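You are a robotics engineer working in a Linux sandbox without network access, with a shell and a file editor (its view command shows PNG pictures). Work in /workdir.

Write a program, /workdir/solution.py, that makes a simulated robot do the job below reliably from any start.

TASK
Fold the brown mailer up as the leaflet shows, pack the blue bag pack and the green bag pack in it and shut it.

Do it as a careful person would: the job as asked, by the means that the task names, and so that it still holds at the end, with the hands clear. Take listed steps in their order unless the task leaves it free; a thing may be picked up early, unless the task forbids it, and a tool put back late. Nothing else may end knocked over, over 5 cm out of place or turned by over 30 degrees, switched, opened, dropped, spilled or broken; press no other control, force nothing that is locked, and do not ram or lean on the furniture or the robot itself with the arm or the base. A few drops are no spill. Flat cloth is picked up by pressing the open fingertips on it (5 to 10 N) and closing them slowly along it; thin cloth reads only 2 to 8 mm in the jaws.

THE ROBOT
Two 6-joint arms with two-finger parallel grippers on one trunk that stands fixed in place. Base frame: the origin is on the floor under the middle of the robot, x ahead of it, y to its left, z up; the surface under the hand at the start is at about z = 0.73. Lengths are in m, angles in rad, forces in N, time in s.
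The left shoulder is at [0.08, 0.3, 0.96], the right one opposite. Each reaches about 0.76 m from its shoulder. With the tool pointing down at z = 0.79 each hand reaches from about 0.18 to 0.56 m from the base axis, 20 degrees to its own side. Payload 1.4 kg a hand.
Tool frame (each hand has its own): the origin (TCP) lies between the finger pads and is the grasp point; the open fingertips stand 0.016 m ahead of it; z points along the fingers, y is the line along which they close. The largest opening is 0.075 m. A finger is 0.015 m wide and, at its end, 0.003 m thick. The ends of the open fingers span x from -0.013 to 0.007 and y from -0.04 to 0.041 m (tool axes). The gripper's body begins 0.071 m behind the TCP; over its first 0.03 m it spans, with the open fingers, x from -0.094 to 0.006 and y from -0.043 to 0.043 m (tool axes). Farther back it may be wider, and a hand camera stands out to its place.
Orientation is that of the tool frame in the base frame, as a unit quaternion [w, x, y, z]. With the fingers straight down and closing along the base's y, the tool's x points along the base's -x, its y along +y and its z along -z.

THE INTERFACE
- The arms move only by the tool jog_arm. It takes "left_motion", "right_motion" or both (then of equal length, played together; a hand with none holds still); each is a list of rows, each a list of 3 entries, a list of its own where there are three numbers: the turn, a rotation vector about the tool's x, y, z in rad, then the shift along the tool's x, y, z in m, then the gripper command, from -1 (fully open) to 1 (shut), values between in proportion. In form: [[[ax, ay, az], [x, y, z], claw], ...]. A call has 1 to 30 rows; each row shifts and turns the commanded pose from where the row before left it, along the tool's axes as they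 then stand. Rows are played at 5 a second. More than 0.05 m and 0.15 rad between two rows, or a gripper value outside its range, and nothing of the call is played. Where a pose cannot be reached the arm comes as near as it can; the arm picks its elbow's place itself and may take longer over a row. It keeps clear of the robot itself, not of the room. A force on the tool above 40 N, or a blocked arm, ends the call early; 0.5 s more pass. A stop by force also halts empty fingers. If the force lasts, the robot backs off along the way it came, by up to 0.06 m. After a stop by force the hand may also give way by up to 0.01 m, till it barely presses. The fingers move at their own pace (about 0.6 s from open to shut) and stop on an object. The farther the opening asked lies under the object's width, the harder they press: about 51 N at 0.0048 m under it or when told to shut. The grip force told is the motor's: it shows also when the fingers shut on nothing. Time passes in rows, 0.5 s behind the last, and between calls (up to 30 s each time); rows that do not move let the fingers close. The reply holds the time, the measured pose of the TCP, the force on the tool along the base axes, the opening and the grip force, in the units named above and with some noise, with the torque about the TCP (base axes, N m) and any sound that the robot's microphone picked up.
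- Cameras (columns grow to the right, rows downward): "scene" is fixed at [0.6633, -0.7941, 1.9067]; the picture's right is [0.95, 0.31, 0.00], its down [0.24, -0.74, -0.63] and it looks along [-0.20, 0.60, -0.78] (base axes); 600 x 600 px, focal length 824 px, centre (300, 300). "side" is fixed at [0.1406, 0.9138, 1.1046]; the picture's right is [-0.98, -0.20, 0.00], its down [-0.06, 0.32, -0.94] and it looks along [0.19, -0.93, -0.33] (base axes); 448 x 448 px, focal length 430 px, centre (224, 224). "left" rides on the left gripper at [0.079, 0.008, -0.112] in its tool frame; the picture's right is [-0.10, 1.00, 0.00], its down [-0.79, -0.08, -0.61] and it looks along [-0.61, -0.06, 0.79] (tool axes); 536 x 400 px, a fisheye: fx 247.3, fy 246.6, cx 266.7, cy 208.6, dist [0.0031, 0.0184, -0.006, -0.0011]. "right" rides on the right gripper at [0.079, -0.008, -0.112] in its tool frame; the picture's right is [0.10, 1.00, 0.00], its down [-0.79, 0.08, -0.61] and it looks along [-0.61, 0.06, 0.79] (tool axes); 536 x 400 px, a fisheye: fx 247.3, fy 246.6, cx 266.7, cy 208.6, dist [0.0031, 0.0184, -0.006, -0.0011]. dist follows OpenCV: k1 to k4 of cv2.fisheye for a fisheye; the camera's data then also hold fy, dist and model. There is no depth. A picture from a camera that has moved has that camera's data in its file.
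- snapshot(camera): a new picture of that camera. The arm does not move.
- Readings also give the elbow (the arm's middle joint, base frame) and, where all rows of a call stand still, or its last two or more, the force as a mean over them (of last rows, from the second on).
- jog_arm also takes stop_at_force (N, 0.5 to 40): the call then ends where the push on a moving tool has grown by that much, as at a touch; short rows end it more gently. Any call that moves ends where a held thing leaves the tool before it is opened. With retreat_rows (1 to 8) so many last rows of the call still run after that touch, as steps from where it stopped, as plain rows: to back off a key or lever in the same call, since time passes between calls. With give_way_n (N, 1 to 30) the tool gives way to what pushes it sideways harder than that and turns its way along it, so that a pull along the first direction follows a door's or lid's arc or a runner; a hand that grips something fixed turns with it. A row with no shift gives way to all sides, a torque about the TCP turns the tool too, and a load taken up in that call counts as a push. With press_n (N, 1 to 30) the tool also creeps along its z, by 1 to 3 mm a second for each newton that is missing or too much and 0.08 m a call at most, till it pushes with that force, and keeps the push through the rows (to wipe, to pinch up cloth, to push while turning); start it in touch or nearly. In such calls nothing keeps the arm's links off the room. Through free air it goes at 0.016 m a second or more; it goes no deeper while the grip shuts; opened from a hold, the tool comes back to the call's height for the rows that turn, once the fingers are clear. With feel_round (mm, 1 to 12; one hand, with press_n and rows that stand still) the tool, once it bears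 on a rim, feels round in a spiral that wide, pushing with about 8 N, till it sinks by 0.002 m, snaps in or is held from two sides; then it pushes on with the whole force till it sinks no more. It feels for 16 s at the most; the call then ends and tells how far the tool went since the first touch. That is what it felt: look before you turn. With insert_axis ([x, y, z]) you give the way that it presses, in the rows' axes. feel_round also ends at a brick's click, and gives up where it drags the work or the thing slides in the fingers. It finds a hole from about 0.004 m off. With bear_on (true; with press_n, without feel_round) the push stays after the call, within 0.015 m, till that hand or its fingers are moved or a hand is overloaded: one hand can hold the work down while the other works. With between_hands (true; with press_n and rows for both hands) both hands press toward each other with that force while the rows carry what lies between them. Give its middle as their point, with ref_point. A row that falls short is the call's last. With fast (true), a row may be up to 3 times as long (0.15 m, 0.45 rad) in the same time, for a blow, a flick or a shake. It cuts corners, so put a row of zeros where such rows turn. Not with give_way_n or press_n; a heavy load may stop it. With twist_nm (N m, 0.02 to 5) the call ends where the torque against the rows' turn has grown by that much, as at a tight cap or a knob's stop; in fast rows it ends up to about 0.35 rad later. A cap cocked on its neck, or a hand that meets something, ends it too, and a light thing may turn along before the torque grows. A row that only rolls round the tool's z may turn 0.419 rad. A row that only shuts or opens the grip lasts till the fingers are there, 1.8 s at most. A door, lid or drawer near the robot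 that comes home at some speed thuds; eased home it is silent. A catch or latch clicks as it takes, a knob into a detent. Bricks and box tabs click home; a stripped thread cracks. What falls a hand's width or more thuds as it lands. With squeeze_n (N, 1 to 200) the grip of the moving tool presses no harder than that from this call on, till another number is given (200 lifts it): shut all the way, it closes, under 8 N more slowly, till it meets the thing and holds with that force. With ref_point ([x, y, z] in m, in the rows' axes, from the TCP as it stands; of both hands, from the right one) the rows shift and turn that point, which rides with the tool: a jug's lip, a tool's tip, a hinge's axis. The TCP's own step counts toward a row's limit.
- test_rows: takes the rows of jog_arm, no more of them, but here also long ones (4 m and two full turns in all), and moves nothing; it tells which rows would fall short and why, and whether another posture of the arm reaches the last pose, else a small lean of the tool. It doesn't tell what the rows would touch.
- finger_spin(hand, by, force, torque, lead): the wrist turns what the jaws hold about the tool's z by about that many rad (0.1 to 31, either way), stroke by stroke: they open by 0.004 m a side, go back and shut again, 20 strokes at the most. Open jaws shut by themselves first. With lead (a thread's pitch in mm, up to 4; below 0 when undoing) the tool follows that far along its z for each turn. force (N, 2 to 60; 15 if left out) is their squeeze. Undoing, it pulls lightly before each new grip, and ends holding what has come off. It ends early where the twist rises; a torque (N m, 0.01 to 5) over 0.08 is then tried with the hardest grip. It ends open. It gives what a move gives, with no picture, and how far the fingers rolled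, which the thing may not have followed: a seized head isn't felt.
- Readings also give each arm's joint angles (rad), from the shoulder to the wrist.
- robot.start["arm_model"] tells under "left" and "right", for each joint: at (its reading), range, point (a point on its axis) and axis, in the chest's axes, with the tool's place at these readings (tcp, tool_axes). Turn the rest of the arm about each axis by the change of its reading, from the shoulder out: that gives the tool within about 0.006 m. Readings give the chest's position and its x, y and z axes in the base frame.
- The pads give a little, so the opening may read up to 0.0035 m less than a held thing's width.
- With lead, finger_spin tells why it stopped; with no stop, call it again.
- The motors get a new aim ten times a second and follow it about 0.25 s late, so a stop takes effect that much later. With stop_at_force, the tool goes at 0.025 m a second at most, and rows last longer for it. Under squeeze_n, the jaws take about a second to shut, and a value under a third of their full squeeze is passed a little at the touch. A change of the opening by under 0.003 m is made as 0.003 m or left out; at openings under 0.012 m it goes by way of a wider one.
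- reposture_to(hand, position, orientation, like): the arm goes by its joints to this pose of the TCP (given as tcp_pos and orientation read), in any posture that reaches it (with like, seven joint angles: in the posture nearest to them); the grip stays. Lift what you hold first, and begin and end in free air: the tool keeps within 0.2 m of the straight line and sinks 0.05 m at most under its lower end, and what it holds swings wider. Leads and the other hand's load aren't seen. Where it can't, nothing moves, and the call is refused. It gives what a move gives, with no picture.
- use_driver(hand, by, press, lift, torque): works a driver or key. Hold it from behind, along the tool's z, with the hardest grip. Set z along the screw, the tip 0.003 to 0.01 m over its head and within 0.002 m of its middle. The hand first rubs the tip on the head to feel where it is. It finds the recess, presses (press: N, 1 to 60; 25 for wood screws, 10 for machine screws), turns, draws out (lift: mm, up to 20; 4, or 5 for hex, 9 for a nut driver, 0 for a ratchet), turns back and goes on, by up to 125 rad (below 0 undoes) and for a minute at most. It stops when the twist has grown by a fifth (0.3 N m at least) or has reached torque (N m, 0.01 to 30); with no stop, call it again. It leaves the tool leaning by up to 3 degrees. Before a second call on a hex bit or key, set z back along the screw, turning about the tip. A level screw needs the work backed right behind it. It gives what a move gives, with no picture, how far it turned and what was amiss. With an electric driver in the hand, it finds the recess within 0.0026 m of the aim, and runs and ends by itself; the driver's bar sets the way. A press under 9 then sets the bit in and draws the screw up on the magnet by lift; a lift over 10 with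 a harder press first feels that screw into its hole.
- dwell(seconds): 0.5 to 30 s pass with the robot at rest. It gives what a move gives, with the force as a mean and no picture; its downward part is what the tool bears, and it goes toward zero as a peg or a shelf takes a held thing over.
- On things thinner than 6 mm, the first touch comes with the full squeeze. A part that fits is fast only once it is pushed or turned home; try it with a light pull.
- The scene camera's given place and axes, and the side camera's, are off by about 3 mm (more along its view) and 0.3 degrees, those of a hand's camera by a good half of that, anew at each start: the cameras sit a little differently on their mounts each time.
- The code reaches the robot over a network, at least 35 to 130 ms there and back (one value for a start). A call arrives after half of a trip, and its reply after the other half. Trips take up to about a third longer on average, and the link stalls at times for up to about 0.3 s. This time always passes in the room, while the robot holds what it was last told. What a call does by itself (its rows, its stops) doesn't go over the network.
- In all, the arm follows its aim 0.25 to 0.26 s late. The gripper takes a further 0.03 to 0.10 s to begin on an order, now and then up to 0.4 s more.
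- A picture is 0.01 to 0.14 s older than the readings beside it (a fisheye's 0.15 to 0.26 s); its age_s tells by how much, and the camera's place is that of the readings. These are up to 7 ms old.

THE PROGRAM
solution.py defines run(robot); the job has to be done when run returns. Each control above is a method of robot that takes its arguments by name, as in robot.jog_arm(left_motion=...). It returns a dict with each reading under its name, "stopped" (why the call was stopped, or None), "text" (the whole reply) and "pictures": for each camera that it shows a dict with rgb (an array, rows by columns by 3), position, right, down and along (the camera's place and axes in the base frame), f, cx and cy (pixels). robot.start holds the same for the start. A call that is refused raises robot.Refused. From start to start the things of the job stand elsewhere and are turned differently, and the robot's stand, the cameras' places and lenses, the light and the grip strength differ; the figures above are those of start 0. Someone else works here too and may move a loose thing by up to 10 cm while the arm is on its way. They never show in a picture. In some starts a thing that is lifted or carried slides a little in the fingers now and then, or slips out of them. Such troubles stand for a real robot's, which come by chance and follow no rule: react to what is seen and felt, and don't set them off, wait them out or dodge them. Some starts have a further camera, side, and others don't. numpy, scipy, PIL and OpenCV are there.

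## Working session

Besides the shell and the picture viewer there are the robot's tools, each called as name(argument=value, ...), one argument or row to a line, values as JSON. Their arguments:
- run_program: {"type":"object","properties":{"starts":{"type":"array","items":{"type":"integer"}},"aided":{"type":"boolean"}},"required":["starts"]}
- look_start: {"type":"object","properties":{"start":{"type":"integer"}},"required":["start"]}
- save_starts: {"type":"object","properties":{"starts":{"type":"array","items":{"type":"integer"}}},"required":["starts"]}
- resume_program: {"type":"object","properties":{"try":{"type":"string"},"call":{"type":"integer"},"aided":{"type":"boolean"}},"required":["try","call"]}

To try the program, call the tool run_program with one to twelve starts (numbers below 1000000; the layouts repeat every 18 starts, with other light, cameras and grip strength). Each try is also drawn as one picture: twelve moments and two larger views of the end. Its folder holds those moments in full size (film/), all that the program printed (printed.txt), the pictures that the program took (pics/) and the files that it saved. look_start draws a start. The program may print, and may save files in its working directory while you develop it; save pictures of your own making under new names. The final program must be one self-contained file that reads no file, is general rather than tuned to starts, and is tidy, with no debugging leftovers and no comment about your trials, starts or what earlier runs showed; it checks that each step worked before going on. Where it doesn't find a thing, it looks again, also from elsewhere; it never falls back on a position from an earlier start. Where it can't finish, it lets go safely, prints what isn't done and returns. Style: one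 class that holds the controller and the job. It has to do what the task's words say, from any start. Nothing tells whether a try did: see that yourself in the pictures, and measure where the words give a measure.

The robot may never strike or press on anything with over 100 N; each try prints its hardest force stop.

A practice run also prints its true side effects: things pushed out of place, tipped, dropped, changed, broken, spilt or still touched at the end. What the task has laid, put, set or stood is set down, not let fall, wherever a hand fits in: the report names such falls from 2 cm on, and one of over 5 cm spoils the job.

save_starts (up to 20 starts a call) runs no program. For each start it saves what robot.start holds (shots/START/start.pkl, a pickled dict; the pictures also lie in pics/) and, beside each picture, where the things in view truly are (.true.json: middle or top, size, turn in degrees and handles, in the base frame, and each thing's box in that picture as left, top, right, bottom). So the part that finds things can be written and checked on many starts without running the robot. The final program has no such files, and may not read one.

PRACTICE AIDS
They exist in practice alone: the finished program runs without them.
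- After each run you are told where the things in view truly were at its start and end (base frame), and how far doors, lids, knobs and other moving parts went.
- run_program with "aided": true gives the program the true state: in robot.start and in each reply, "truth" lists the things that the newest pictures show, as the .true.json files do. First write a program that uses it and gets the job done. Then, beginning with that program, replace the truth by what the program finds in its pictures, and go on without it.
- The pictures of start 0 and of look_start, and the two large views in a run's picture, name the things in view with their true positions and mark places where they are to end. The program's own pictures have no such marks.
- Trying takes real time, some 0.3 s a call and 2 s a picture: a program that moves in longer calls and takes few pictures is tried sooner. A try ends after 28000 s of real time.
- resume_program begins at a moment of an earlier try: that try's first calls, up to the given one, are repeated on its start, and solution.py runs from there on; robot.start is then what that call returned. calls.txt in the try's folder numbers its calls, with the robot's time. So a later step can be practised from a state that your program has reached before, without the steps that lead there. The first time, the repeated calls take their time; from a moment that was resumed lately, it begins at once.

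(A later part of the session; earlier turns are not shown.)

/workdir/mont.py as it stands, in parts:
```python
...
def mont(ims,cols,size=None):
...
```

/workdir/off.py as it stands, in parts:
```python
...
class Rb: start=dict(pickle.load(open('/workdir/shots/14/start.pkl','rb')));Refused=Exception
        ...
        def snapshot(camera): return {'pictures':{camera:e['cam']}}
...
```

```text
truly, at the start (base frame, m): brown mailer middle [0.421, -0.064, 0.731], turned -150.0 degrees; blue bag pack middle [0.547, 0.271, 0.738], turned -121.0 degrees; brown mailer inside top [0.423, -0.068, 0.733], turned -150.0 degrees; green bag pack middle [0.423, -0.384, 0.738], turned -179.0 degrees; brown mailer right back ear middle [0.364, -0.192, 0.731], turned to 0.0 degrees (shut 90.0, open 0.0); brown mailer right wall top middle [0.286, -0.142, 0.731], turned to 0.0 degrees (shut 90.0, open 0.0); brown mailer right outer wall middle [0.315, -0.126, 0.731], turned to -0.0 degrees (shut 90.0, open 0.0); brown mailer right inner wall middle [0.258, -0.159, 0.731], turned to 0.0 degrees (shut 90.0, open 0.0); brown mailer right lid wing middle [0.415, -0.26, 0.731], turned to 0.0 degrees (shut 90.0, open 0.0); brown mailer back wall middle [0.463, -0.137, 0.731], turned to -0.0 degrees (shut 90.0, open 0.0); brown mailer right front ear middle [0.282, -0.05, 0.731], turned to -0.0 degrees (shut 90.0, open 0.0); brown mailer lid middle [0.504, -0.207, 0.731], turned to -0.0 degrees (shut 90.0, open 0.0); brown mailer tuck flap middle [0.544, -0.275, 0.731], turned to -0.0 degrees (shut 90.0, open 0.0); brown mailer front wall middle [0.379, 0.008, 0.731], turned to 0.0 degrees (shut 90.0, open 0.0); brown mailer left back ear middle [0.561, -0.078, 0.731], turned to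 0.0 degrees (shut 90.0, open 0.0); brown mailer left lid wing middle [0.594, -0.156, 0.731], turned to 0.0 degrees (shut 90.0, open 0.0)
truly, at the end (base frame, m): brown mailer middle [0.441, -0.066, 0.731], turned 11.0 degrees; blue bag pack middle [0.442, -0.065, 0.741], turned -169.0 degrees; brown mailer inside top [0.441, -0.062, 0.733], turned 11.0 degrees; green bag pack middle [0.443, -0.067, 0.758], turned 12.0 degrees; brown mailer left front ear middle [0.359, -0.113, 0.76], turned to 89.5 degrees (shut 90.0, open 0.0); brown mailer left wall top middle [0.353, -0.083, 0.791], turned to 81.2 degrees (shut 90.0, open 0.0); brown mailer left outer wall middle [0.35, -0.084, 0.761], turned to 89.6 degrees (shut 90.0, open 0.0); brown mailer front wall middle [0.452, -0.119, 0.761], turned to 89.4 degrees (shut 90.0, open 0.0); brown mailer left inner wall middle [0.357, -0.083, 0.763], turned to 98.0 degrees (shut 90.0, open 0.0); brown mailer tuck flap middle [0.451, -0.116, 0.76], turned to 88.1 degrees (shut 90.0, open 0.0); brown mailer left lid wing middle [0.366, -0.08, 0.767], turned to 103.2 degrees (shut 90.0, open 0.0); brown mailer left back ear middle [0.347, -0.054, 0.759], turned to 89.5 degrees (shut 90.0, open 0.0); brown mailer lid middle [0.441, -0.065, 0.788], turned to 91.5 degrees (shut 90.0, open 0.0); brown mailer right front ear middle [0.536, -0.078, 0.76], turned to 89.5 degrees (shut 90.0, open 0.0); brown mailer back wall middle [0.431, -0.013, 0.761], turned to 91.0 degrees (shut 90.0, open 0.0); brown mailer right wall top middle [0.53, -0.048, 0.791], turned to 81.3 degrees (shut 90.0, open 0.0)
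truly, parts that move: brown mailer right back ear turns from 90 (shut) to 0 (open) degrees: 0 at the start, -26.2 to 148.9 on the way, 89.5 at the end; brown mailer right wall top turns from 90 (shut) to 0 (open) degrees: 0 at the start, 0 to 97.8 on the way, 81.3 at the end; brown mailer right outer wall turns from 90 (shut) to 0 (open) degrees: -0 at the start, -0 to 90.4 on the way, 89.6 at the end; brown mailer right inner wall turns from 90 (shut) to 0 (open) degrees: 0 at the start, 0 to 108.9 on the way, 98 at the end; brown mailer right lid wing turns from 90 (shut) to 0 (open) degrees: 0 at the start, -8.3 to 172 on the way, 103.2 at the end; brown mailer back wall turns from 90 (shut) to 0 (open) degrees: -0 at the start, -0 to 148.4 on the way, 91 at the end; brown mailer right front ear turns from 90 (shut) to 0 (open) degrees: -0 at the start, -20.2 to 144.6 on the way, 89.5 at the end; brown mailer lid turns from 90 (shut) to 0 (open) degrees: -0 at the start, -5.5 to 91.5 on the way, 91.5 at the end
The mailer is folded, packed and shut.

start 97: the program ran to its end; ended at 1181 s after 404 calls; force stops 0; side effects: none; picture: runs/111_start97/film.png
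truly, at the start (base frame, m): brown mailer middle [0.428, -0.045, 0.731], turned -76.0 degrees; blue bag pack middle [0.487, 0.255, 0.738], turned 167.0 degrees; brown mailer inside top [0.431, -0.044, 0.733], turned -76.0 degrees; green bag pack middle [0.616, -0.266, 0.738], turned 96.0 degrees; brown mailer right front ear middle [0.375, -0.175, 0.731], turned to -0.0 degrees (shut 90.0, open 0.0); brown mailer right inner wall middle [0.472, -0.228, 0.731], turned to 0.0 degrees (shut 90.0, open 0.0); brown mailer left inner wall middle [0.383, 0.138, 0.731], turned to 0.0 degrees (shut 90.0, open 0.0); brown mailer right wall top middle [0.465, -0.196, 0.731], turned to 0.0 degrees (shut 90.0, open 0.0); brown mailer left wall top middle [0.39, 0.107, 0.731], turned to 0.0 degrees (shut 90.0, open 0.0); brown mailer right outer wall middle [0.457, -0.164, 0.731], turned to -0.0 degrees (shut 90.0, open 0.0)
truly, at the end (base frame, m): brown mailer middle [0.446, -0.097, 0.731], turned 15.0 degrees; blue bag pack middle [0.446, -0.097, 0.741], turned -165.0 degrees; brown mailer inside top [0.445, -0.093, 0.733], turned 15.0 degrees; green bag pack middle [0.452, -0.091, 0.758], turned -166.0 degrees; brown mailer left front ear middle [0.366, -0.15, 0.76], turned to 89.5 degrees (shut 90.0, open 0.0); brown mailer left wall top middle [0.358, -0.12, 0.791], turned to 81.0 degrees (shut 90.0, open 0.0); brown mailer left outer wall middle [0.355, -0.121, 0.761], turned to 89.6 degrees (shut 90.0, open 0.0); brown mailer left inner wall middle [0.362, -0.119, 0.763], turned to 98.2 degrees (shut 90.0, open 0.0); brown mailer left lid wing middle [0.371, -0.116, 0.767], turned to 103.2 degrees (shut 90.0, open 0.0); brown mailer front wall middle [0.46, -0.15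, 0.761], turned to 89.4 degrees (shut 90.0, open 0.0); brown mailer tuck flap middle [0.459, -0.147, 0.76], turned to 88.1 degrees (shut 90.0, open 0.0); brown mailer left back ear middle [0.351, -0.091, 0.759], turned to 89.5 degrees (shut 90.0, open 0.0); brown mailer lid middle [0.446, -0.097, 0.788], turned to 91.5 degrees (shut 90.0, open 0.0); brown mailer back wall middle [0.432, -0.045, 0.761], turned to 91.0 degrees (shut 90.0, open 0.0); brown mailer right front ear middle [0.541, -0.104, 0.76], turned to 89.5 degrees (shut 90.0, open 0.0); brown mailer right lid wing middle [0.52, -0.076, 0.767], turned to 103.2 degrees (shut 90.0, open 0.0)
truly, parts that move: brown mailer right front ear turns from 90 (shut) to 0 (open) degrees: -0 at the start, -18.8 to 138.7 on the way, 89.5 at the end; brown mailer right inner wall turns from 90 (shut) to 0 (open) degrees: 0 at the start, 0 to 106.1 on the way, 97.9 at the end; brown mailer left inner wall turns from 90 (shut) to 0 (open) degrees: 0 at the start, 0 to 106.8 on the way, 98.2 at the end; brown mailer right wall top turns from 90 (shut) to 0 (open) degrees: 0 at the start, 0 to 98.3 on the way, 81.3 at the end; brown mailer left wall top turns from 90 (shut) to 0 (open) degrees: 0 at the start, 0 to 96 on the way, 81 at the end; brown mailer right outer wall turns from 90 (shut) to 0 (open) degrees: -0 at the start, -0 to 90.4 on the way, 89.6 at the end; brown mailer left outer wall turns from 90 (shut) to 0 (open) degrees: -0 at the start, -0 to 90.4 on the way, 89.6 at the end; brown mailer front wall turns from 90 (shut) to 0 (open) degrees: 0 at the start, 0 to 144.7 on the way, 89.4 at the end
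The mailer is folded, packed and shut.

start 98: the program ran to its end; ended at 1192 s after 407 calls; force stops 0; side effects: none; picture: runs/111_start98/film.png
truly, at the start (base frame, m): brown mailer middle [0.447, 0.058, 0.731], turned -141.0 degrees; blue bag pack middle [0.526, 0.361, 0.738], turned -81.0 degrees; brown mailer inside top [0.45, 0.055, 0.733], turned -141.0 degrees; green bag pack middle [0.437, -0.307, 0.738], turned 57.0 degrees; brown mailer right inner wall middle [0.3, -0.06, 0.731], turned to 0.0 degrees (shut 90.0, open 0.0); brown mailer right wall top middle [0.325, -0.039, 0.731], turned to 0.0 degrees (shut 90.0, open 0.0); brown mailer right outer wall middle [0.351, -0.019, 0.731], turned to -0.0 degrees (shut 90.0, open 0.0); brown mailer right back ear middle [0.41, -0.077, 0.731], turned to 0.0 degrees (shut 90.0, open 0.0); brown mailer right lid wing middle [0.47, -0.136, 0.731], turned to 0.0 degrees (shut 90.0, open 0.0); brown mailer right front ear middle [0.307, 0.051, 0.731], turned to -0.0 degrees (shut 90.0, open 0.0); brown mailer back wall middle [0.499, -0.007, 0.731], turned to -0.0 degrees (shut 90.0, open 0.0); brown mailer lid middle [0.55, -0.071, 0.731], turned to -0.0 degrees (shut 90.0, open 0.0); brown mailer front wall middle [0.395, 0.123, 0.731], turned to 0.0 degrees (shut 90.0, open 0.0); brown mailer tuck flap middle [0.599, -0.132, 0.731], turned to -0.0 degrees (shut 90.0, open 0.0); brown mailer left back ear middle [0.587, 0.065, 0.731], turned to 0.0 degrees (shut 90.0, open 0.0); brown mailer left lid wing middle [0.632, -0.007, 0.731], turned to 0.0 degrees (shut 90.0, open 0.0)
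truly, at the end (base frame, m): brown mailer middle [0.45, -0.075, 0.731], turned 14.0 degrees; blue bag pack middle [0.445, -0.076, 0.741], turned -165.0 degrees; brown mailer inside top [0.449, -0.071, 0.733], turned 14.0 degrees; green bag pack middle [0.45, -0.077, 0.758], turned -164.0 degrees; brown mailer left front ear middle [0.37, -0.127, 0.76], turned to 89.5 degrees (shut 90.0, open 0.0); brown mailer left wall top middle [0.362, -0.097, 0.791], turned to 81.4 degrees (shut 90.0, open 0.0); brown mailer left outer wall middle [0.359, -0.098, 0.761], turned to 89.6 degrees (shut 90.0, open 0.0); brown mailer left inner wall middle [0.366, -0.096, 0.763], turned to 97.9 degrees (shut 90.0, open 0.0); brown mailer left lid wing middle [0.375, -0.093, 0.767], turned to 103.2 degrees (shut 90.0, open 0.0); brown mailer front wall middle [0.463, -0.127, 0.761], turned to 89.4 degrees (shut 90.0, open 0.0); brown mailer tuck flap middle [0.462, -0.124, 0.76], turned to 88.1 degrees (shut 90.0, open 0.0); brown mailer left back ear middle [0.355, -0.068, 0.759], turned to 89.5 degrees (shut 90.0, open 0.0); brown mailer lid middle [0.45, -0.074, 0.788], turned to 91.5 degrees (shut 90.0, open 0.0); brown mailer right front ear middle [0.545, -0.082, 0.76], turned to 89.5 degrees (shut 90.0, open 0.0); brown mailer back wall middle [0.436, -0.023, 0.761], turned to 91.0 degrees (shut 90.0, open 0.0); brown mailer right wall top middle [0.537, -0.052, 0.791], turned to 81.6 degrees (shut 90.0, open 0.0)
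truly, parts that move: brown mailer right inner wall turns from 90 (shut) to 0 (open) degrees: 0 at the start, 0 to 108.1 on the way, 97.7 at the end; brown mailer right wall top turns from 90 (shut) to 0 (open) degrees: 0 at the start, 0 to 98.7 on the way, 81.6 at the end; brown mailer right outer wall turns from 90 (shut) to 0 (open) degrees: -0 at the start, -0 to 90.4 on the way, 89.6 at the end; brown mailer right back ear turns from 90 (shut) to 0 (open) degrees: 0 at the start, -25.7 to 152.1 on the way, 89.5 at the end; brown mailer right lid wing turns from 90 (shut) to 0 (open) degrees: 0 at the start, -12.7 to 172 on the way, 103.2 at the end; brown mailer right front ear turns from 90 (shut) to 0 (open) degrees: -0 at the start, -19.3 to 147 on the way, 89.5 at the end; brown mailer back wall turns from 90 (shut) to 0 (open) degrees: -0 at the start, -0 to 148.6 on the way, 91 at the end; brown mailer lid turns from 90 (shut) to 0 (open) degrees: -0 at the start, -4.9 to 91.5 on the way, 91.5 at the end
The mailer is folded, packed and shut.

start 99: the program ran to its end; ended at 1324 s after 480 calls; force stops 0; side effects: none; picture: runs/111_start99/film.png
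truly, at the start (base frame, m): brown mailer middle [0.533, -0.047, 0.731], turned 47.0 degrees; blue bag pack middle [0.489, 0.256, 0.738], turned -22.0 degrees; brown mailer inside top [0.53, -0.045, 0.733], turned 47.0 degrees; green bag pack middle [0.354, -0.359, 0.738], turned 30.0 degrees; brown mailer left inner wall middle [0.406, -0.186, 0.731], turned to 0.0 degrees (shut 90.0, open 0.0); brown mailer left wall top middle [0.427, -0.162, 0.731], turned to 0.0 degrees (shut 90.0, open 0.0); brown mailer left outer wall middle [0.45, -0.138, 0.731], turned to -0.0 degrees (shut 90.0, open 0.0); brown mailer left front ear middle [0.516, -0.187, 0.731], turned to -0.0 degrees (shut 90.0, open 0.0); brown mailer left back ear middle [0.396, -0.076, 0.731], turned to 0.0 degrees (shut 90.0, open 0.0); brown mailer left lid wing middle [0.341, -0.011, 0.731], turned to 0.0 degrees (shut 90.0, open 0.0); brown mailer tuck flap middle [0.354, 0.117, 0.731], turned to -0.0 degrees (shut 90.0, open 0.0); brown mailer front wall middle [0.594, -0.104, 0.731], turned to 0.0 degrees (shut 90.0, open 0.0); brown mailer back wall middle [0.471, 0.009, 0.731], turned to -0.0 degrees (shut 90.0, open 0.0); brown mailer lid middle [0.411, 0.065, 0.731], turned to -0.0 degrees (shut 90.0, open 0.0); brown mailer right lid wing middle [0.481, 0.141, 0.731], turned to 0.0 degrees (shut 90.0, open 0.0); brown mailer right outer wall middle [0.616, 0.043, 0.731], turned to -0.0 degrees (shut 90.0, open 0.0)
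truly, at the end (base frame, m): brown mailer middle [0.447, -0.093, 0.731], turned 12.0 degrees; blue bag pack middle [0.449, -0.098, 0.741], turned 12.0 degrees; brown mailer inside top [0.446, -0.089, 0.733], turned 12.0 degrees; green bag pack middle [0.45, -0.092, 0.758], turned -168.0 degrees; brown mailer left front ear middle [0.366, -0.142, 0.76], turned to 89.5 degrees (shut 90.0, open 0.0); brown mailer left wall top middle [0.359, -0.112, 0.791], turned to 80.6 degrees (shut 90.0, open 0.0); brown mailer left outer wall middle [0.356, -0.113, 0.761], turned to 89.6 degrees (shut 90.0, open 0.0); brown mailer left inner wall middle [0.363, -0.111, 0.763], turned to 98.6 degrees (shut 90.0, open 0.0); brown mailer left lid wing middle [0.372, -0.108, 0.767], turned to 103.2 degrees (shut 90.0, open 0.0); brown mailer front wall middle [0.459, -0.146, 0.761], turned to 89.4 degrees (shut 90.0, open 0.0); brown mailer tuck flap middle [0.458, -0.143, 0.76], turned to 88.1 degrees (shut 90.0, open 0.0); brown mailer left back ear middle [0.353, -0.083, 0.759], turned to 89.5 degrees (shut 90.0, open 0.0); brown mailer lid middle [0.447, -0.092, 0.788], turned to 91.5 degrees (shut 90.0, open 0.0); brown mailer right front ear middle [0.542, -0.104, 0.76], turned to 89.5 degrees (shut 90.0, open 0.0); brown mailer back wall middle [0.436, -0.041, 0.761], turned to 91.1 degrees (shut 90.0, open 0.0); brown mailer right wall top middle [0.535, -0.074, 0.791], turned to 81.3 degrees (shut 90.0, open 0.0)
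truly, parts that move: brown mailer left inner wall turns from 90 (shut) to 0 (open) degrees: 0 at the start, 0 to 110.7 on the way, 98.6 at the end; brown mailer left wall top turns from 90 (shut) to 0 (open) degrees: 0 at the start, 0 to 95.9 on the way, 80.6 at the end; brown mailer left outer wall turns from 90 (shut) to 0 (open) degrees: -0 at the start, -0 to 90.4 on the way, 89.6 at the end; brown mailer left front ear turns from 90 (shut) to 0 (open) degrees: -0 at the start, -20.3 to 142.7 on the way, 89.5 at the end; brown mailer left back ear turns from 90 (shut) to 0 (open) degrees: 0 at the start, -27.2 to 149.9 on the way, 89.5 at the end; brown mailer left lid wing turns from 90 (shut) to 0 (open) degrees: 0 at the start, -10.6 to 172 on the way, 103.2 at the end; brown mailer tuck flap turns from 90 (shut) to 0 (open) degrees: -0 at the start, -1 to 115.7 on the way, 88.1 at the end; brown mailer front wall turns from 90 (shut) to 0 (open) degrees: 0 at the start, -0.3 to 145.3 on the way, 89.4 at the end
Setback: stopped in row 6 (right hand): the held thing left the tool.
The mailer is folded, packed and shut.
```

```bash
cd /workdir; ls runs/111_start95/pics/*.png | xargs -n1 basename | tr '\n' ' ' | tail -c 1500; echo; ls runs/111_start93/pics/*.png | xargs -n1 basename | tr '\n' ' ' | tail -c 1500; cat mont.py
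```

```text
ene.png 075_scene.png 081_scene.png 083_scene.png 086_left.png 089_left.png 091_left.png 094_left.png 096_left.png 098_left.png 101_left.png 103_left.png 106_right.png 108_right.png 111_right.png 113_right.png 115_right.png 118_right.png 120_right.png 122_right.png 123_scene.png 125_scene.png 128_scene.png 130_scene.png 152_scene.png 153_left.png 154_right.png 168_scene.png 169_right.png 176_scene.png 177_right.png 191_scene.png 192_left.png 193_right.png 200_scene.png 201_left.png 208_scene.png 209_left.png 216_scene.png 217_left.png 221_scene.png 222_left.png 223_right.png 230_scene.png 231_right.png 238_scene.png 239_right.png 246_scene.png 247_right.png 252_scene.png 253_right.png 265_scene.png 266_right.png 270_scene.png 271_left.png 272_right.png 279_scene.png 280_left.png 292_scene.png 293_left.png 297_scene.png 298_left.png 299_right.png 307_scene.png 308_left.png 309_right.png 311_left.png 313_left.png 320_left.png 323_scene.png 324_left.png 325_right.png 333_scene.png 334_left.png 335_right.png 343_scene.png 344_left.png 345_right.png 347_right.png 349_right.png 356_right.png 359_scene.png 360_left.png 361_right.png 368_scene.png 369_left.png 377_scene.png 378_left.png 382_scene.png 383_left.png 384_right.png 391_scene.png 392_right.png 400_scene.png 401_right.png 407_scene.png 408_left.png 409_right.png 420_scene.png 421_left.png 422_right.png 429_scene.png 430_left.png 431_right.png 442_scene.png 443_left.png 444_right.png 449_scene.png 450_left.png 451_right.png 
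000_left.png 000_right.png 000_scene.png 000_side.png 002_scene.png 004_scene.png 008_left.png 010_left.png 013_left.png 015_left.png 018_right.png 020_right.png 023_right.png 025_right.png 026_scene.png 028_scene.png 032_left.png 034_left.png 037_left.png 043_left.png 046_right.png 048_right.png 051_right.png 057_right.png 060_scene.png 062_scene.png 069_scene.png 071_scene.png 078_scene.png 080_scene.png 086_scene.png 088_scene.png 091_left.png 094_left.png 096_left.png 099_left.png 101_left.png 103_left.png 106_left.png 108_left.png 111_right.png 113_right.png 116_right.png 118_right.png 120_right.png 123_right.png 125_right.png 127_right.png 128_scene.png 130_scene.png 133_scene.png 135_scene.png 157_scene.png 158_left.png 159_right.png 173_scene.png 174_right.png 181_scene.png 182_right.png 196_scene.png 197_left.png 198_right.png 205_scene.png 206_left.png 213_scene.png 214_left.png 221_scene.png 222_left.png 226_scene.png 227_left.png 228_right.png 235_scene.png 236_right.png 243_scene.png 244_right.png 251_scene.png 252_right.png 257_scene.png 258_right.png 270_scene.png 271_right.png 275_scene.png 276_left.png 277_right.png 284_scene.png 285_left.png 311_scene.png 312_left.png 313_right.png 320_scene.png 321_left.png 347_scene.png 348_left.png 349_right.png 356_scene.png 357_left.png 383_scene.png 384_left.png 385_right.png 392_scene.png 393_left.png 418_scene.png 419_left.png 420_right.png 427_scene.png 428_left.png 453_scene.png 454_left.png 455_right.png import sys,cv2,numpy as np,pickle
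def mont(ims,cols,size=None):
    if size: ims=[cv2.resize(i,size,interpolation=cv2.INTER_AREA) for i in ims]
    h=max(i.shape[0] for i in ims); w=max(i.shape[1] for i in ims)
    rows=(len(ims)+cols-1)//cols
    o=np.zeros((rows*h,cols*w,3),np.uint8)
    for k,i in enumerate(ims):
        o[k//cols*h:k//cols*h+i.shape[0],k%cols*w:k%cols*w+i.shape[1]]=i
    return o
```

View /workdir/runs/111_start93/film.png

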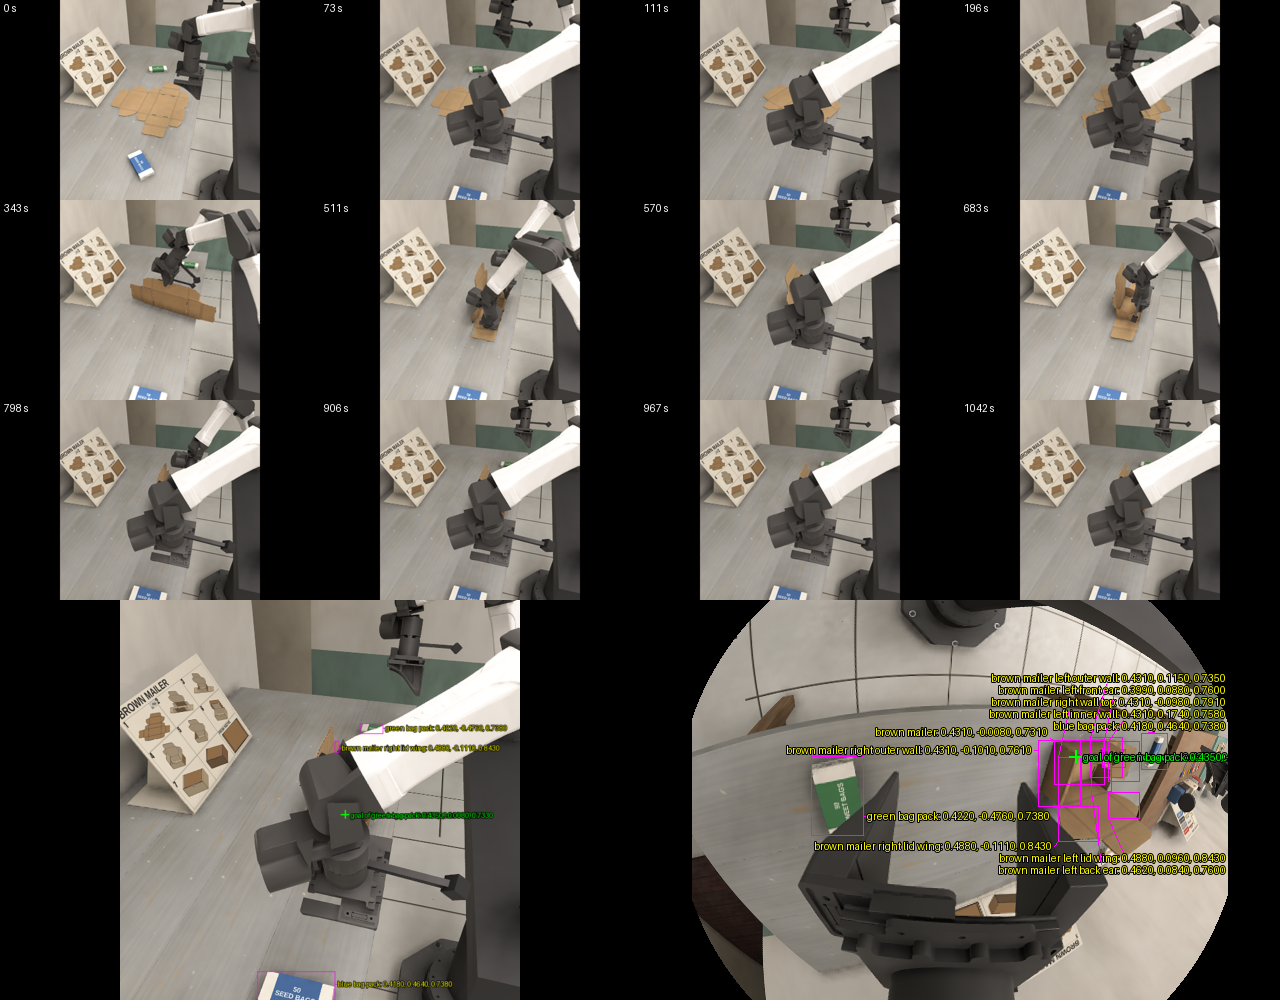

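```bash
cd /workdir && python - <<'E'
import cv2
from mont import mont
def M(r,names,out,cols):
    ims=[]
    for n in names:
        i=cv2.imread(f'runs/{r}/pics/{n}.png');cv2.putText(i,n,(5,20),0,.6,(0,255,255),2);ims.append(i)
    cv2.imwrite(out,mont(ims,cols))
M('111_start93',['206_left','214_left','285_left','312_left'],'v/a93.png',2)
M('111_start95',['320_left','347_right','349_right','356_right'],'v/a95.png',2)
E
```

```text
(no output)
```

View /workdir/v/a93.png

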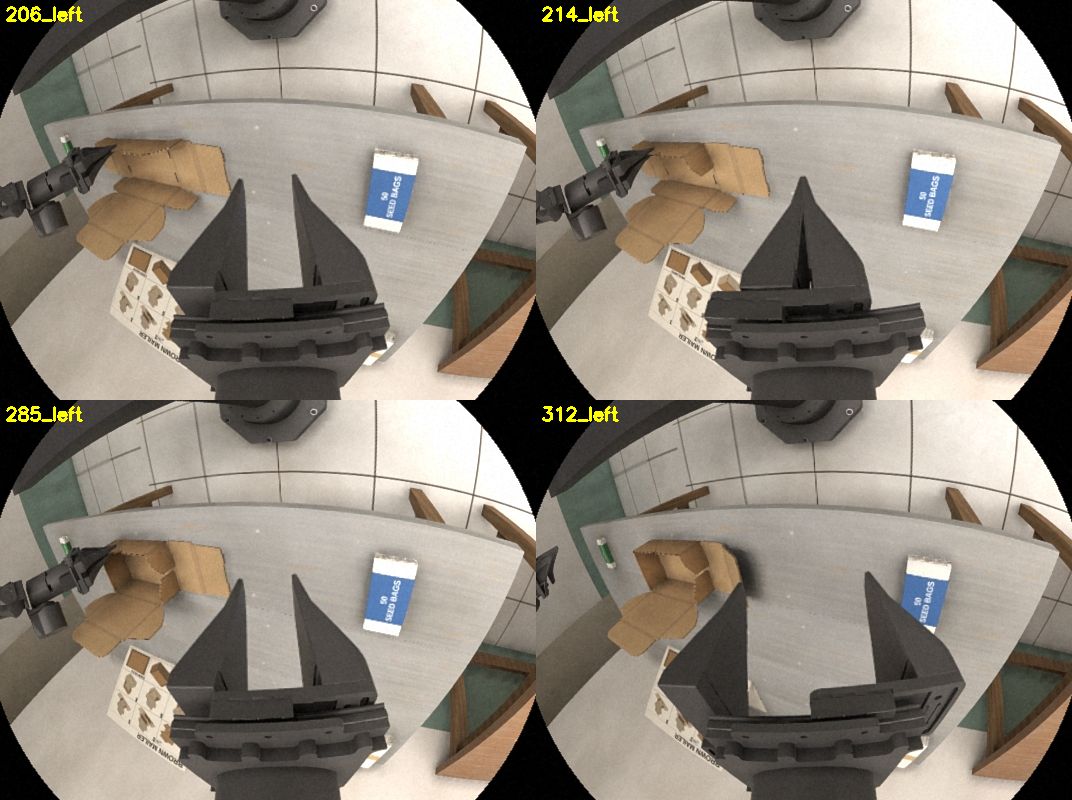

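View /workdir/v/a95.png

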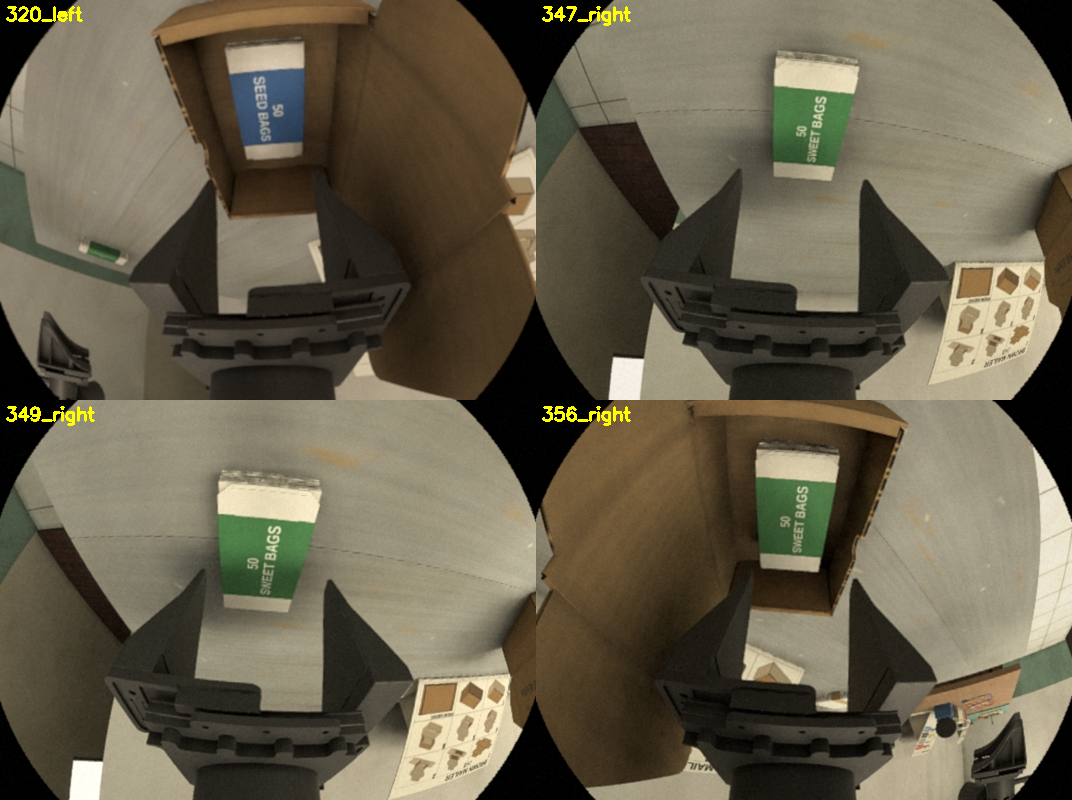

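```bash
cd /workdir && cat > M.py <<'E'
import cv2
from mont import mont
def M(r,names,out,cols,crop=None,z=1):
    ims=[]
    for k,n in enumerate(names):
        i=cv2.imread(f'runs/{r}/pics/{n}.png')
        if crop:
            x,y,w,h=crop[k] if isinstance(crop,list) else crop;i=cv2.resize(i[y:y+h,x:x+w],None,fx=z,fy=z,interpolation=cv2.INTER_CUBIC)
        cv2.putText(i,n,(5,20),0,.6,(0,255,255),2);ims.append(i)
    cv2.imwrite(out,mont(ims,cols))
E
python -c "
from M import M
M('111_start95',['368_scene','382_scene','391_scene','400_scene','407_scene','420_scene','429_scene','442_scene'],'v/b95.png',4,(220,200,200,200),2)"; sed -n '330,418p' runs/111_start95/calls.txt | awk '{printf "%s:%s:%s ",$1,$2,substr($4,1,2)}'
```

```text
330:913.8:jo 331:917.9:jo 332:921.9:jo 333:923.2:jo 334:924.6:jo 335:924.7:sn 336:924.8:sn 337:930.5:jo 338:932.5:jo 339:933.9:jo 340:937.6:jo 341:958.1:dw 342:963.7:jo 343:967.5:jo 344:967.5:sn 345:967.7:sn 346:971.3:jo 347:972.7:jo 348:977.1:jo 349:977.1:sn 350:977.2:sn 351:977.3:sn 352:981.4:jo 353:982.5:jo 354:986.7:jo 355:988.1:jo 356:989.5:jo 357:990.8:jo 358:990.9:sn 359:991.0:sn 360:996.8:jo 361:999.0:jo 362:1000.3:jo 363:1003.9:jo 364:1024.5:dw 365:1030.0:jo 366:1033.9:jo 367:1033.9:sn 368:1034.0:sn 369:1041.5:jo 370:1042.2:jo 371:1045.2:jo 372:1050.8:jo 373:1055.1:jo 374:1055.2:sn 375:1055.3:sn 376:1055.4:sn 377:1062.6:jo 378:1063.8:jo 379:1065.5:jo 380:1067.3:jo 381:1069.1:jo 382:1070.9:jo 383:1083.4:dw 384:1085.3:jo 385:1087.5:jo 386:1090.8:jo 387:1090.9:sn 388:1091.1:sn 389:1091.2:sn 390:1098.3:jo 391:1101.5:jo 392:1102.8:jo 393:1115.4:dw 394:1118.3:jo 395:1121.9:jo 396:1122.0:sn 397:1122.1:sn 398:1122.2:sn 399:1129.4:jo 400:1132.5:jo 401:1133.5:jo 402:1134.9:jo 403:1136.2:jo 404:1137.6:jo 405:1141.6:jo 406:1152.2:dw 407:1154.5:jo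 408:1158.1:jo 409:1158.2:sn 410:1158.3:sn 411:1158.3:sn 412:1165.0:jo 413:1185.5:dw 414:1187.5:jo 415:1190.5:jo 416:1190.5:sn 417:1190.6:sn 418:1190.7:sn 
```

View /workdir/v/b95.png

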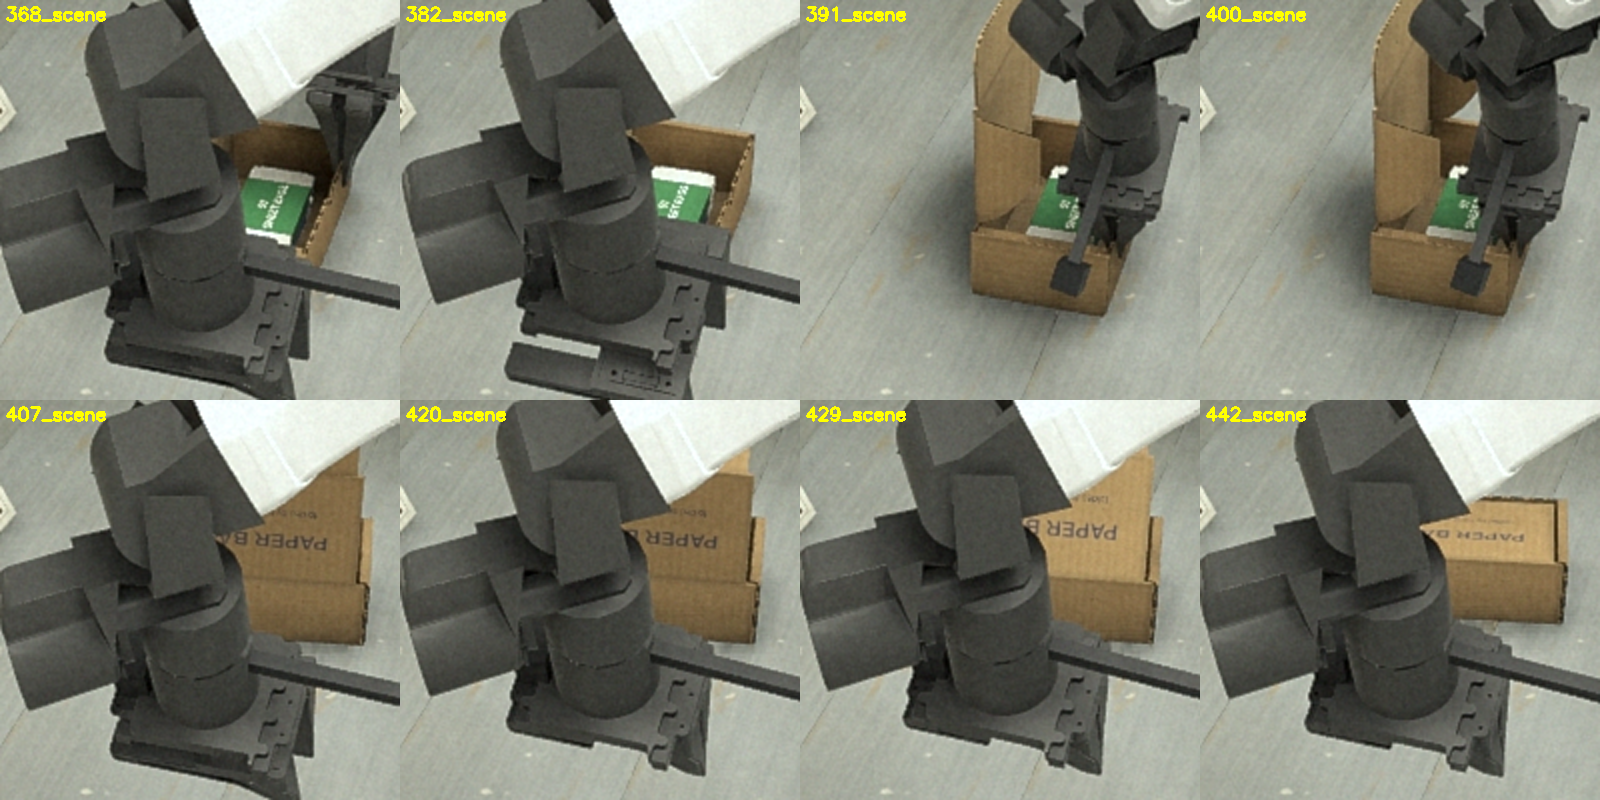

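```bash
cd /workdir && cat > solution.py <<'E'
def run(robot):
    T={}
    for c in('scene','left','right'):
        t=robot.snapshot(camera=c)['truth']
        for x in (t['things'] if isinstance(t,dict) else t): T[x['name']]=x
    for n,x in T.items():
        if 'pack' in n or n=='brown mailer': print(n,x['centre'],x.get('size'),x['yaw'],x.get('tilt'))
        elif 'wing' in n or 'lid' in n or 'tuck' in n: print(n,x['now'])
E
```

```text
(no output)
```

resume_program(
  try="111_start95",
  call=398,
  aided=true,
)

```text
start 95: the program ran to its end; ended at 1122 s after 3 calls; force stops 0; side effects: none; picture: runs/112_start95/film.png
truly, at the start (base frame, m): brown mailer middle [0.353, 0.128, 0.731], turned 142.0 degrees; blue bag pack middle [0.431, 0.421, 0.738], turned 2.0 degrees; brown mailer inside top [0.35, 0.125, 0.733], turned 142.0 degrees; green bag pack middle [0.402, -0.294, 0.738], turned 122.0 degrees; brown mailer right front ear middle [0.315, 0.263, 0.731], turned to -0.0 degrees (shut 90.0, open 0.0); brown mailer right outer wall middle [0.256, 0.204, 0.731], turned to -0.0 degrees (shut 90.0, open 0.0); brown mailer front wall middle [0.404, 0.193, 0.731], turned to 0.0 degrees (shut 90.0, open 0.0); brown mailer right wall top middle [0.23, 0.225, 0.731], turned to -0.0 degrees (shut 90.0, open 0.0); brown mailer right inner wall middle [0.205, 0.245, 0.731], turned to -0.0 degrees (shut 90.0, open 0.0); brown mailer right back ear middle [0.213, 0.134, 0.731], turned to 0.0 degrees (shut 90.0, open 0.0); brown mailer left front ear middle [0.493, 0.122, 0.731], turned to -0.0 degrees (shut 90.0, open 0.0); brown mailer back wall middle [0.301, 0.063, 0.731], turned to -0.0 degrees (shut 90.0, open 0.0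); brown mailer left outer wall middle [0.449, 0.052, 0.731], turned to -0.0 degrees (shut 90.0, open 0.0); brown mailer right lid wing middle [0.169, 0.062, 0.731], turned to -0.0 degrees (shut 90.0, open 0.0); brown mailer left wall top middle [0.475, 0.032, 0.731], turned to 0.0 degrees (shut 90.0, open 0.0); brown mailer left back ear middle [0.391, -0.007, 0.731], turned to 0.0 degrees (shut 90.0, open 0.0)
truly, at the end (base frame, m): brown mailer middle [0.445, -0.054, 0.731], turned 10.0 degrees; blue bag pack middle [0.443, -0.055, 0.741], turned 8.0 degrees; brown mailer inside top [0.444, -0.05, 0.733], turned 10.0 degrees; green bag pack middle [0.446, -0.057, 0.758], turned 10.0 degrees; brown mailer tuck flap middle [0.451, -0.088, 0.873], turned to 58.7 degrees (shut 90.0, open 0.0); brown mailer left front ear middle [0.361, -0.099, 0.76], turned to 89.5 degrees (shut 90.0, open 0.0); brown mailer left lid wing middle [0.368, -0.062, 0.821], turned to 103.3 degrees (shut 90.0, open 0.0); brown mailer left wall top middle [0.356, -0.069, 0.791], turned to 81.1 degrees (shut 90.0, open 0.0); brown mailer front wall middle [0.454, -0.107, 0.761], turned to 90.0 degrees (shut 90.0, open 0.0); brown mailer left outer wall middle [0.353, -0.069, 0.761], turned to 89.6 degrees (shut 90.0, open 0.0); brown mailer left inner wall middle [0.36, -0.068, 0.763], turned to 98.1 degrees (shut 90.0, open 0.0); brown mailer left back ear middle [0.351, -0.04, 0.759], turned to 89.5 degrees (shut 90.0, open 0.0); brown mailer lid middle [0.441, -0.032, 0.833], turned to 35.0 degrees (shut 90.0, open 0.0); brown mailer right lid wing middle [0.52, -0.036, 0.821], turned to 103.3 degrees (shut 90.0, open 0.0); brown mailer right front ear middle [0.539, -0.068, 0.76],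 turned to 89.5 degrees (shut 90.0, open 0.0); brown mailer right wall top middle [0.534, -0.038, 0.791], turned to 81.0 degrees (shut 90.0, open 0.0)
truly, parts that move: brown mailer right front ear turns from 90 (shut) to 0 (open) degrees: -0 at the start, -20.4 to 148 on the way, 89.5 at the end; brown mailer right outer wall turns from 90 (shut) to 0 (open) degrees: -0 at the start, -0 to 90.4 on the way, 89.6 at the end; brown mailer front wall turns from 90 (shut) to 0 (open) degrees: 0 at the start, 0 to 145.3 on the way, 90 at the end; brown mailer right wall top turns from 90 (shut) to 0 (open) degrees: -0 at the start, -0 to 95.4 on the way, 81 at the end; brown mailer right inner wall turns from 90 (shut) to 0 (open) degrees: -0 at the start, -0 to 106.2 on the way, 98.2 at the end; brown mailer right back ear turns from 90 (shut) to 0 (open) degrees: 0 at the start, -25.3 to 148.9 on the way, 89.5 at the end; brown mailer left front ear turns from 90 (shut) to 0 (open) degrees: -0 at the start, -20.4 to 153 on the way, 89.5 at the end; brown mailer back wall turns from 90 (shut) to 0 (open) degrees: -0 at the start, -0.1 to 148.4 on the way, 91.2 at the end
brown mailer [0.445, -0.054, 0.731] [0.186, 0.108, 0.003] 10.0 0
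blue bag pack [0.443, -0.055, 0.741] [0.115, 0.055, 0.017] 8.0 0
green bag pack [0.446, -0.057, 0.758] [0.115, 0.055, 0.017] 10.0 0
brown mailer tuck flap 58.7
brown mailer left lid wing 103.3
brown mailer lid 35.0
brown mailer right lid wing 103.3
```

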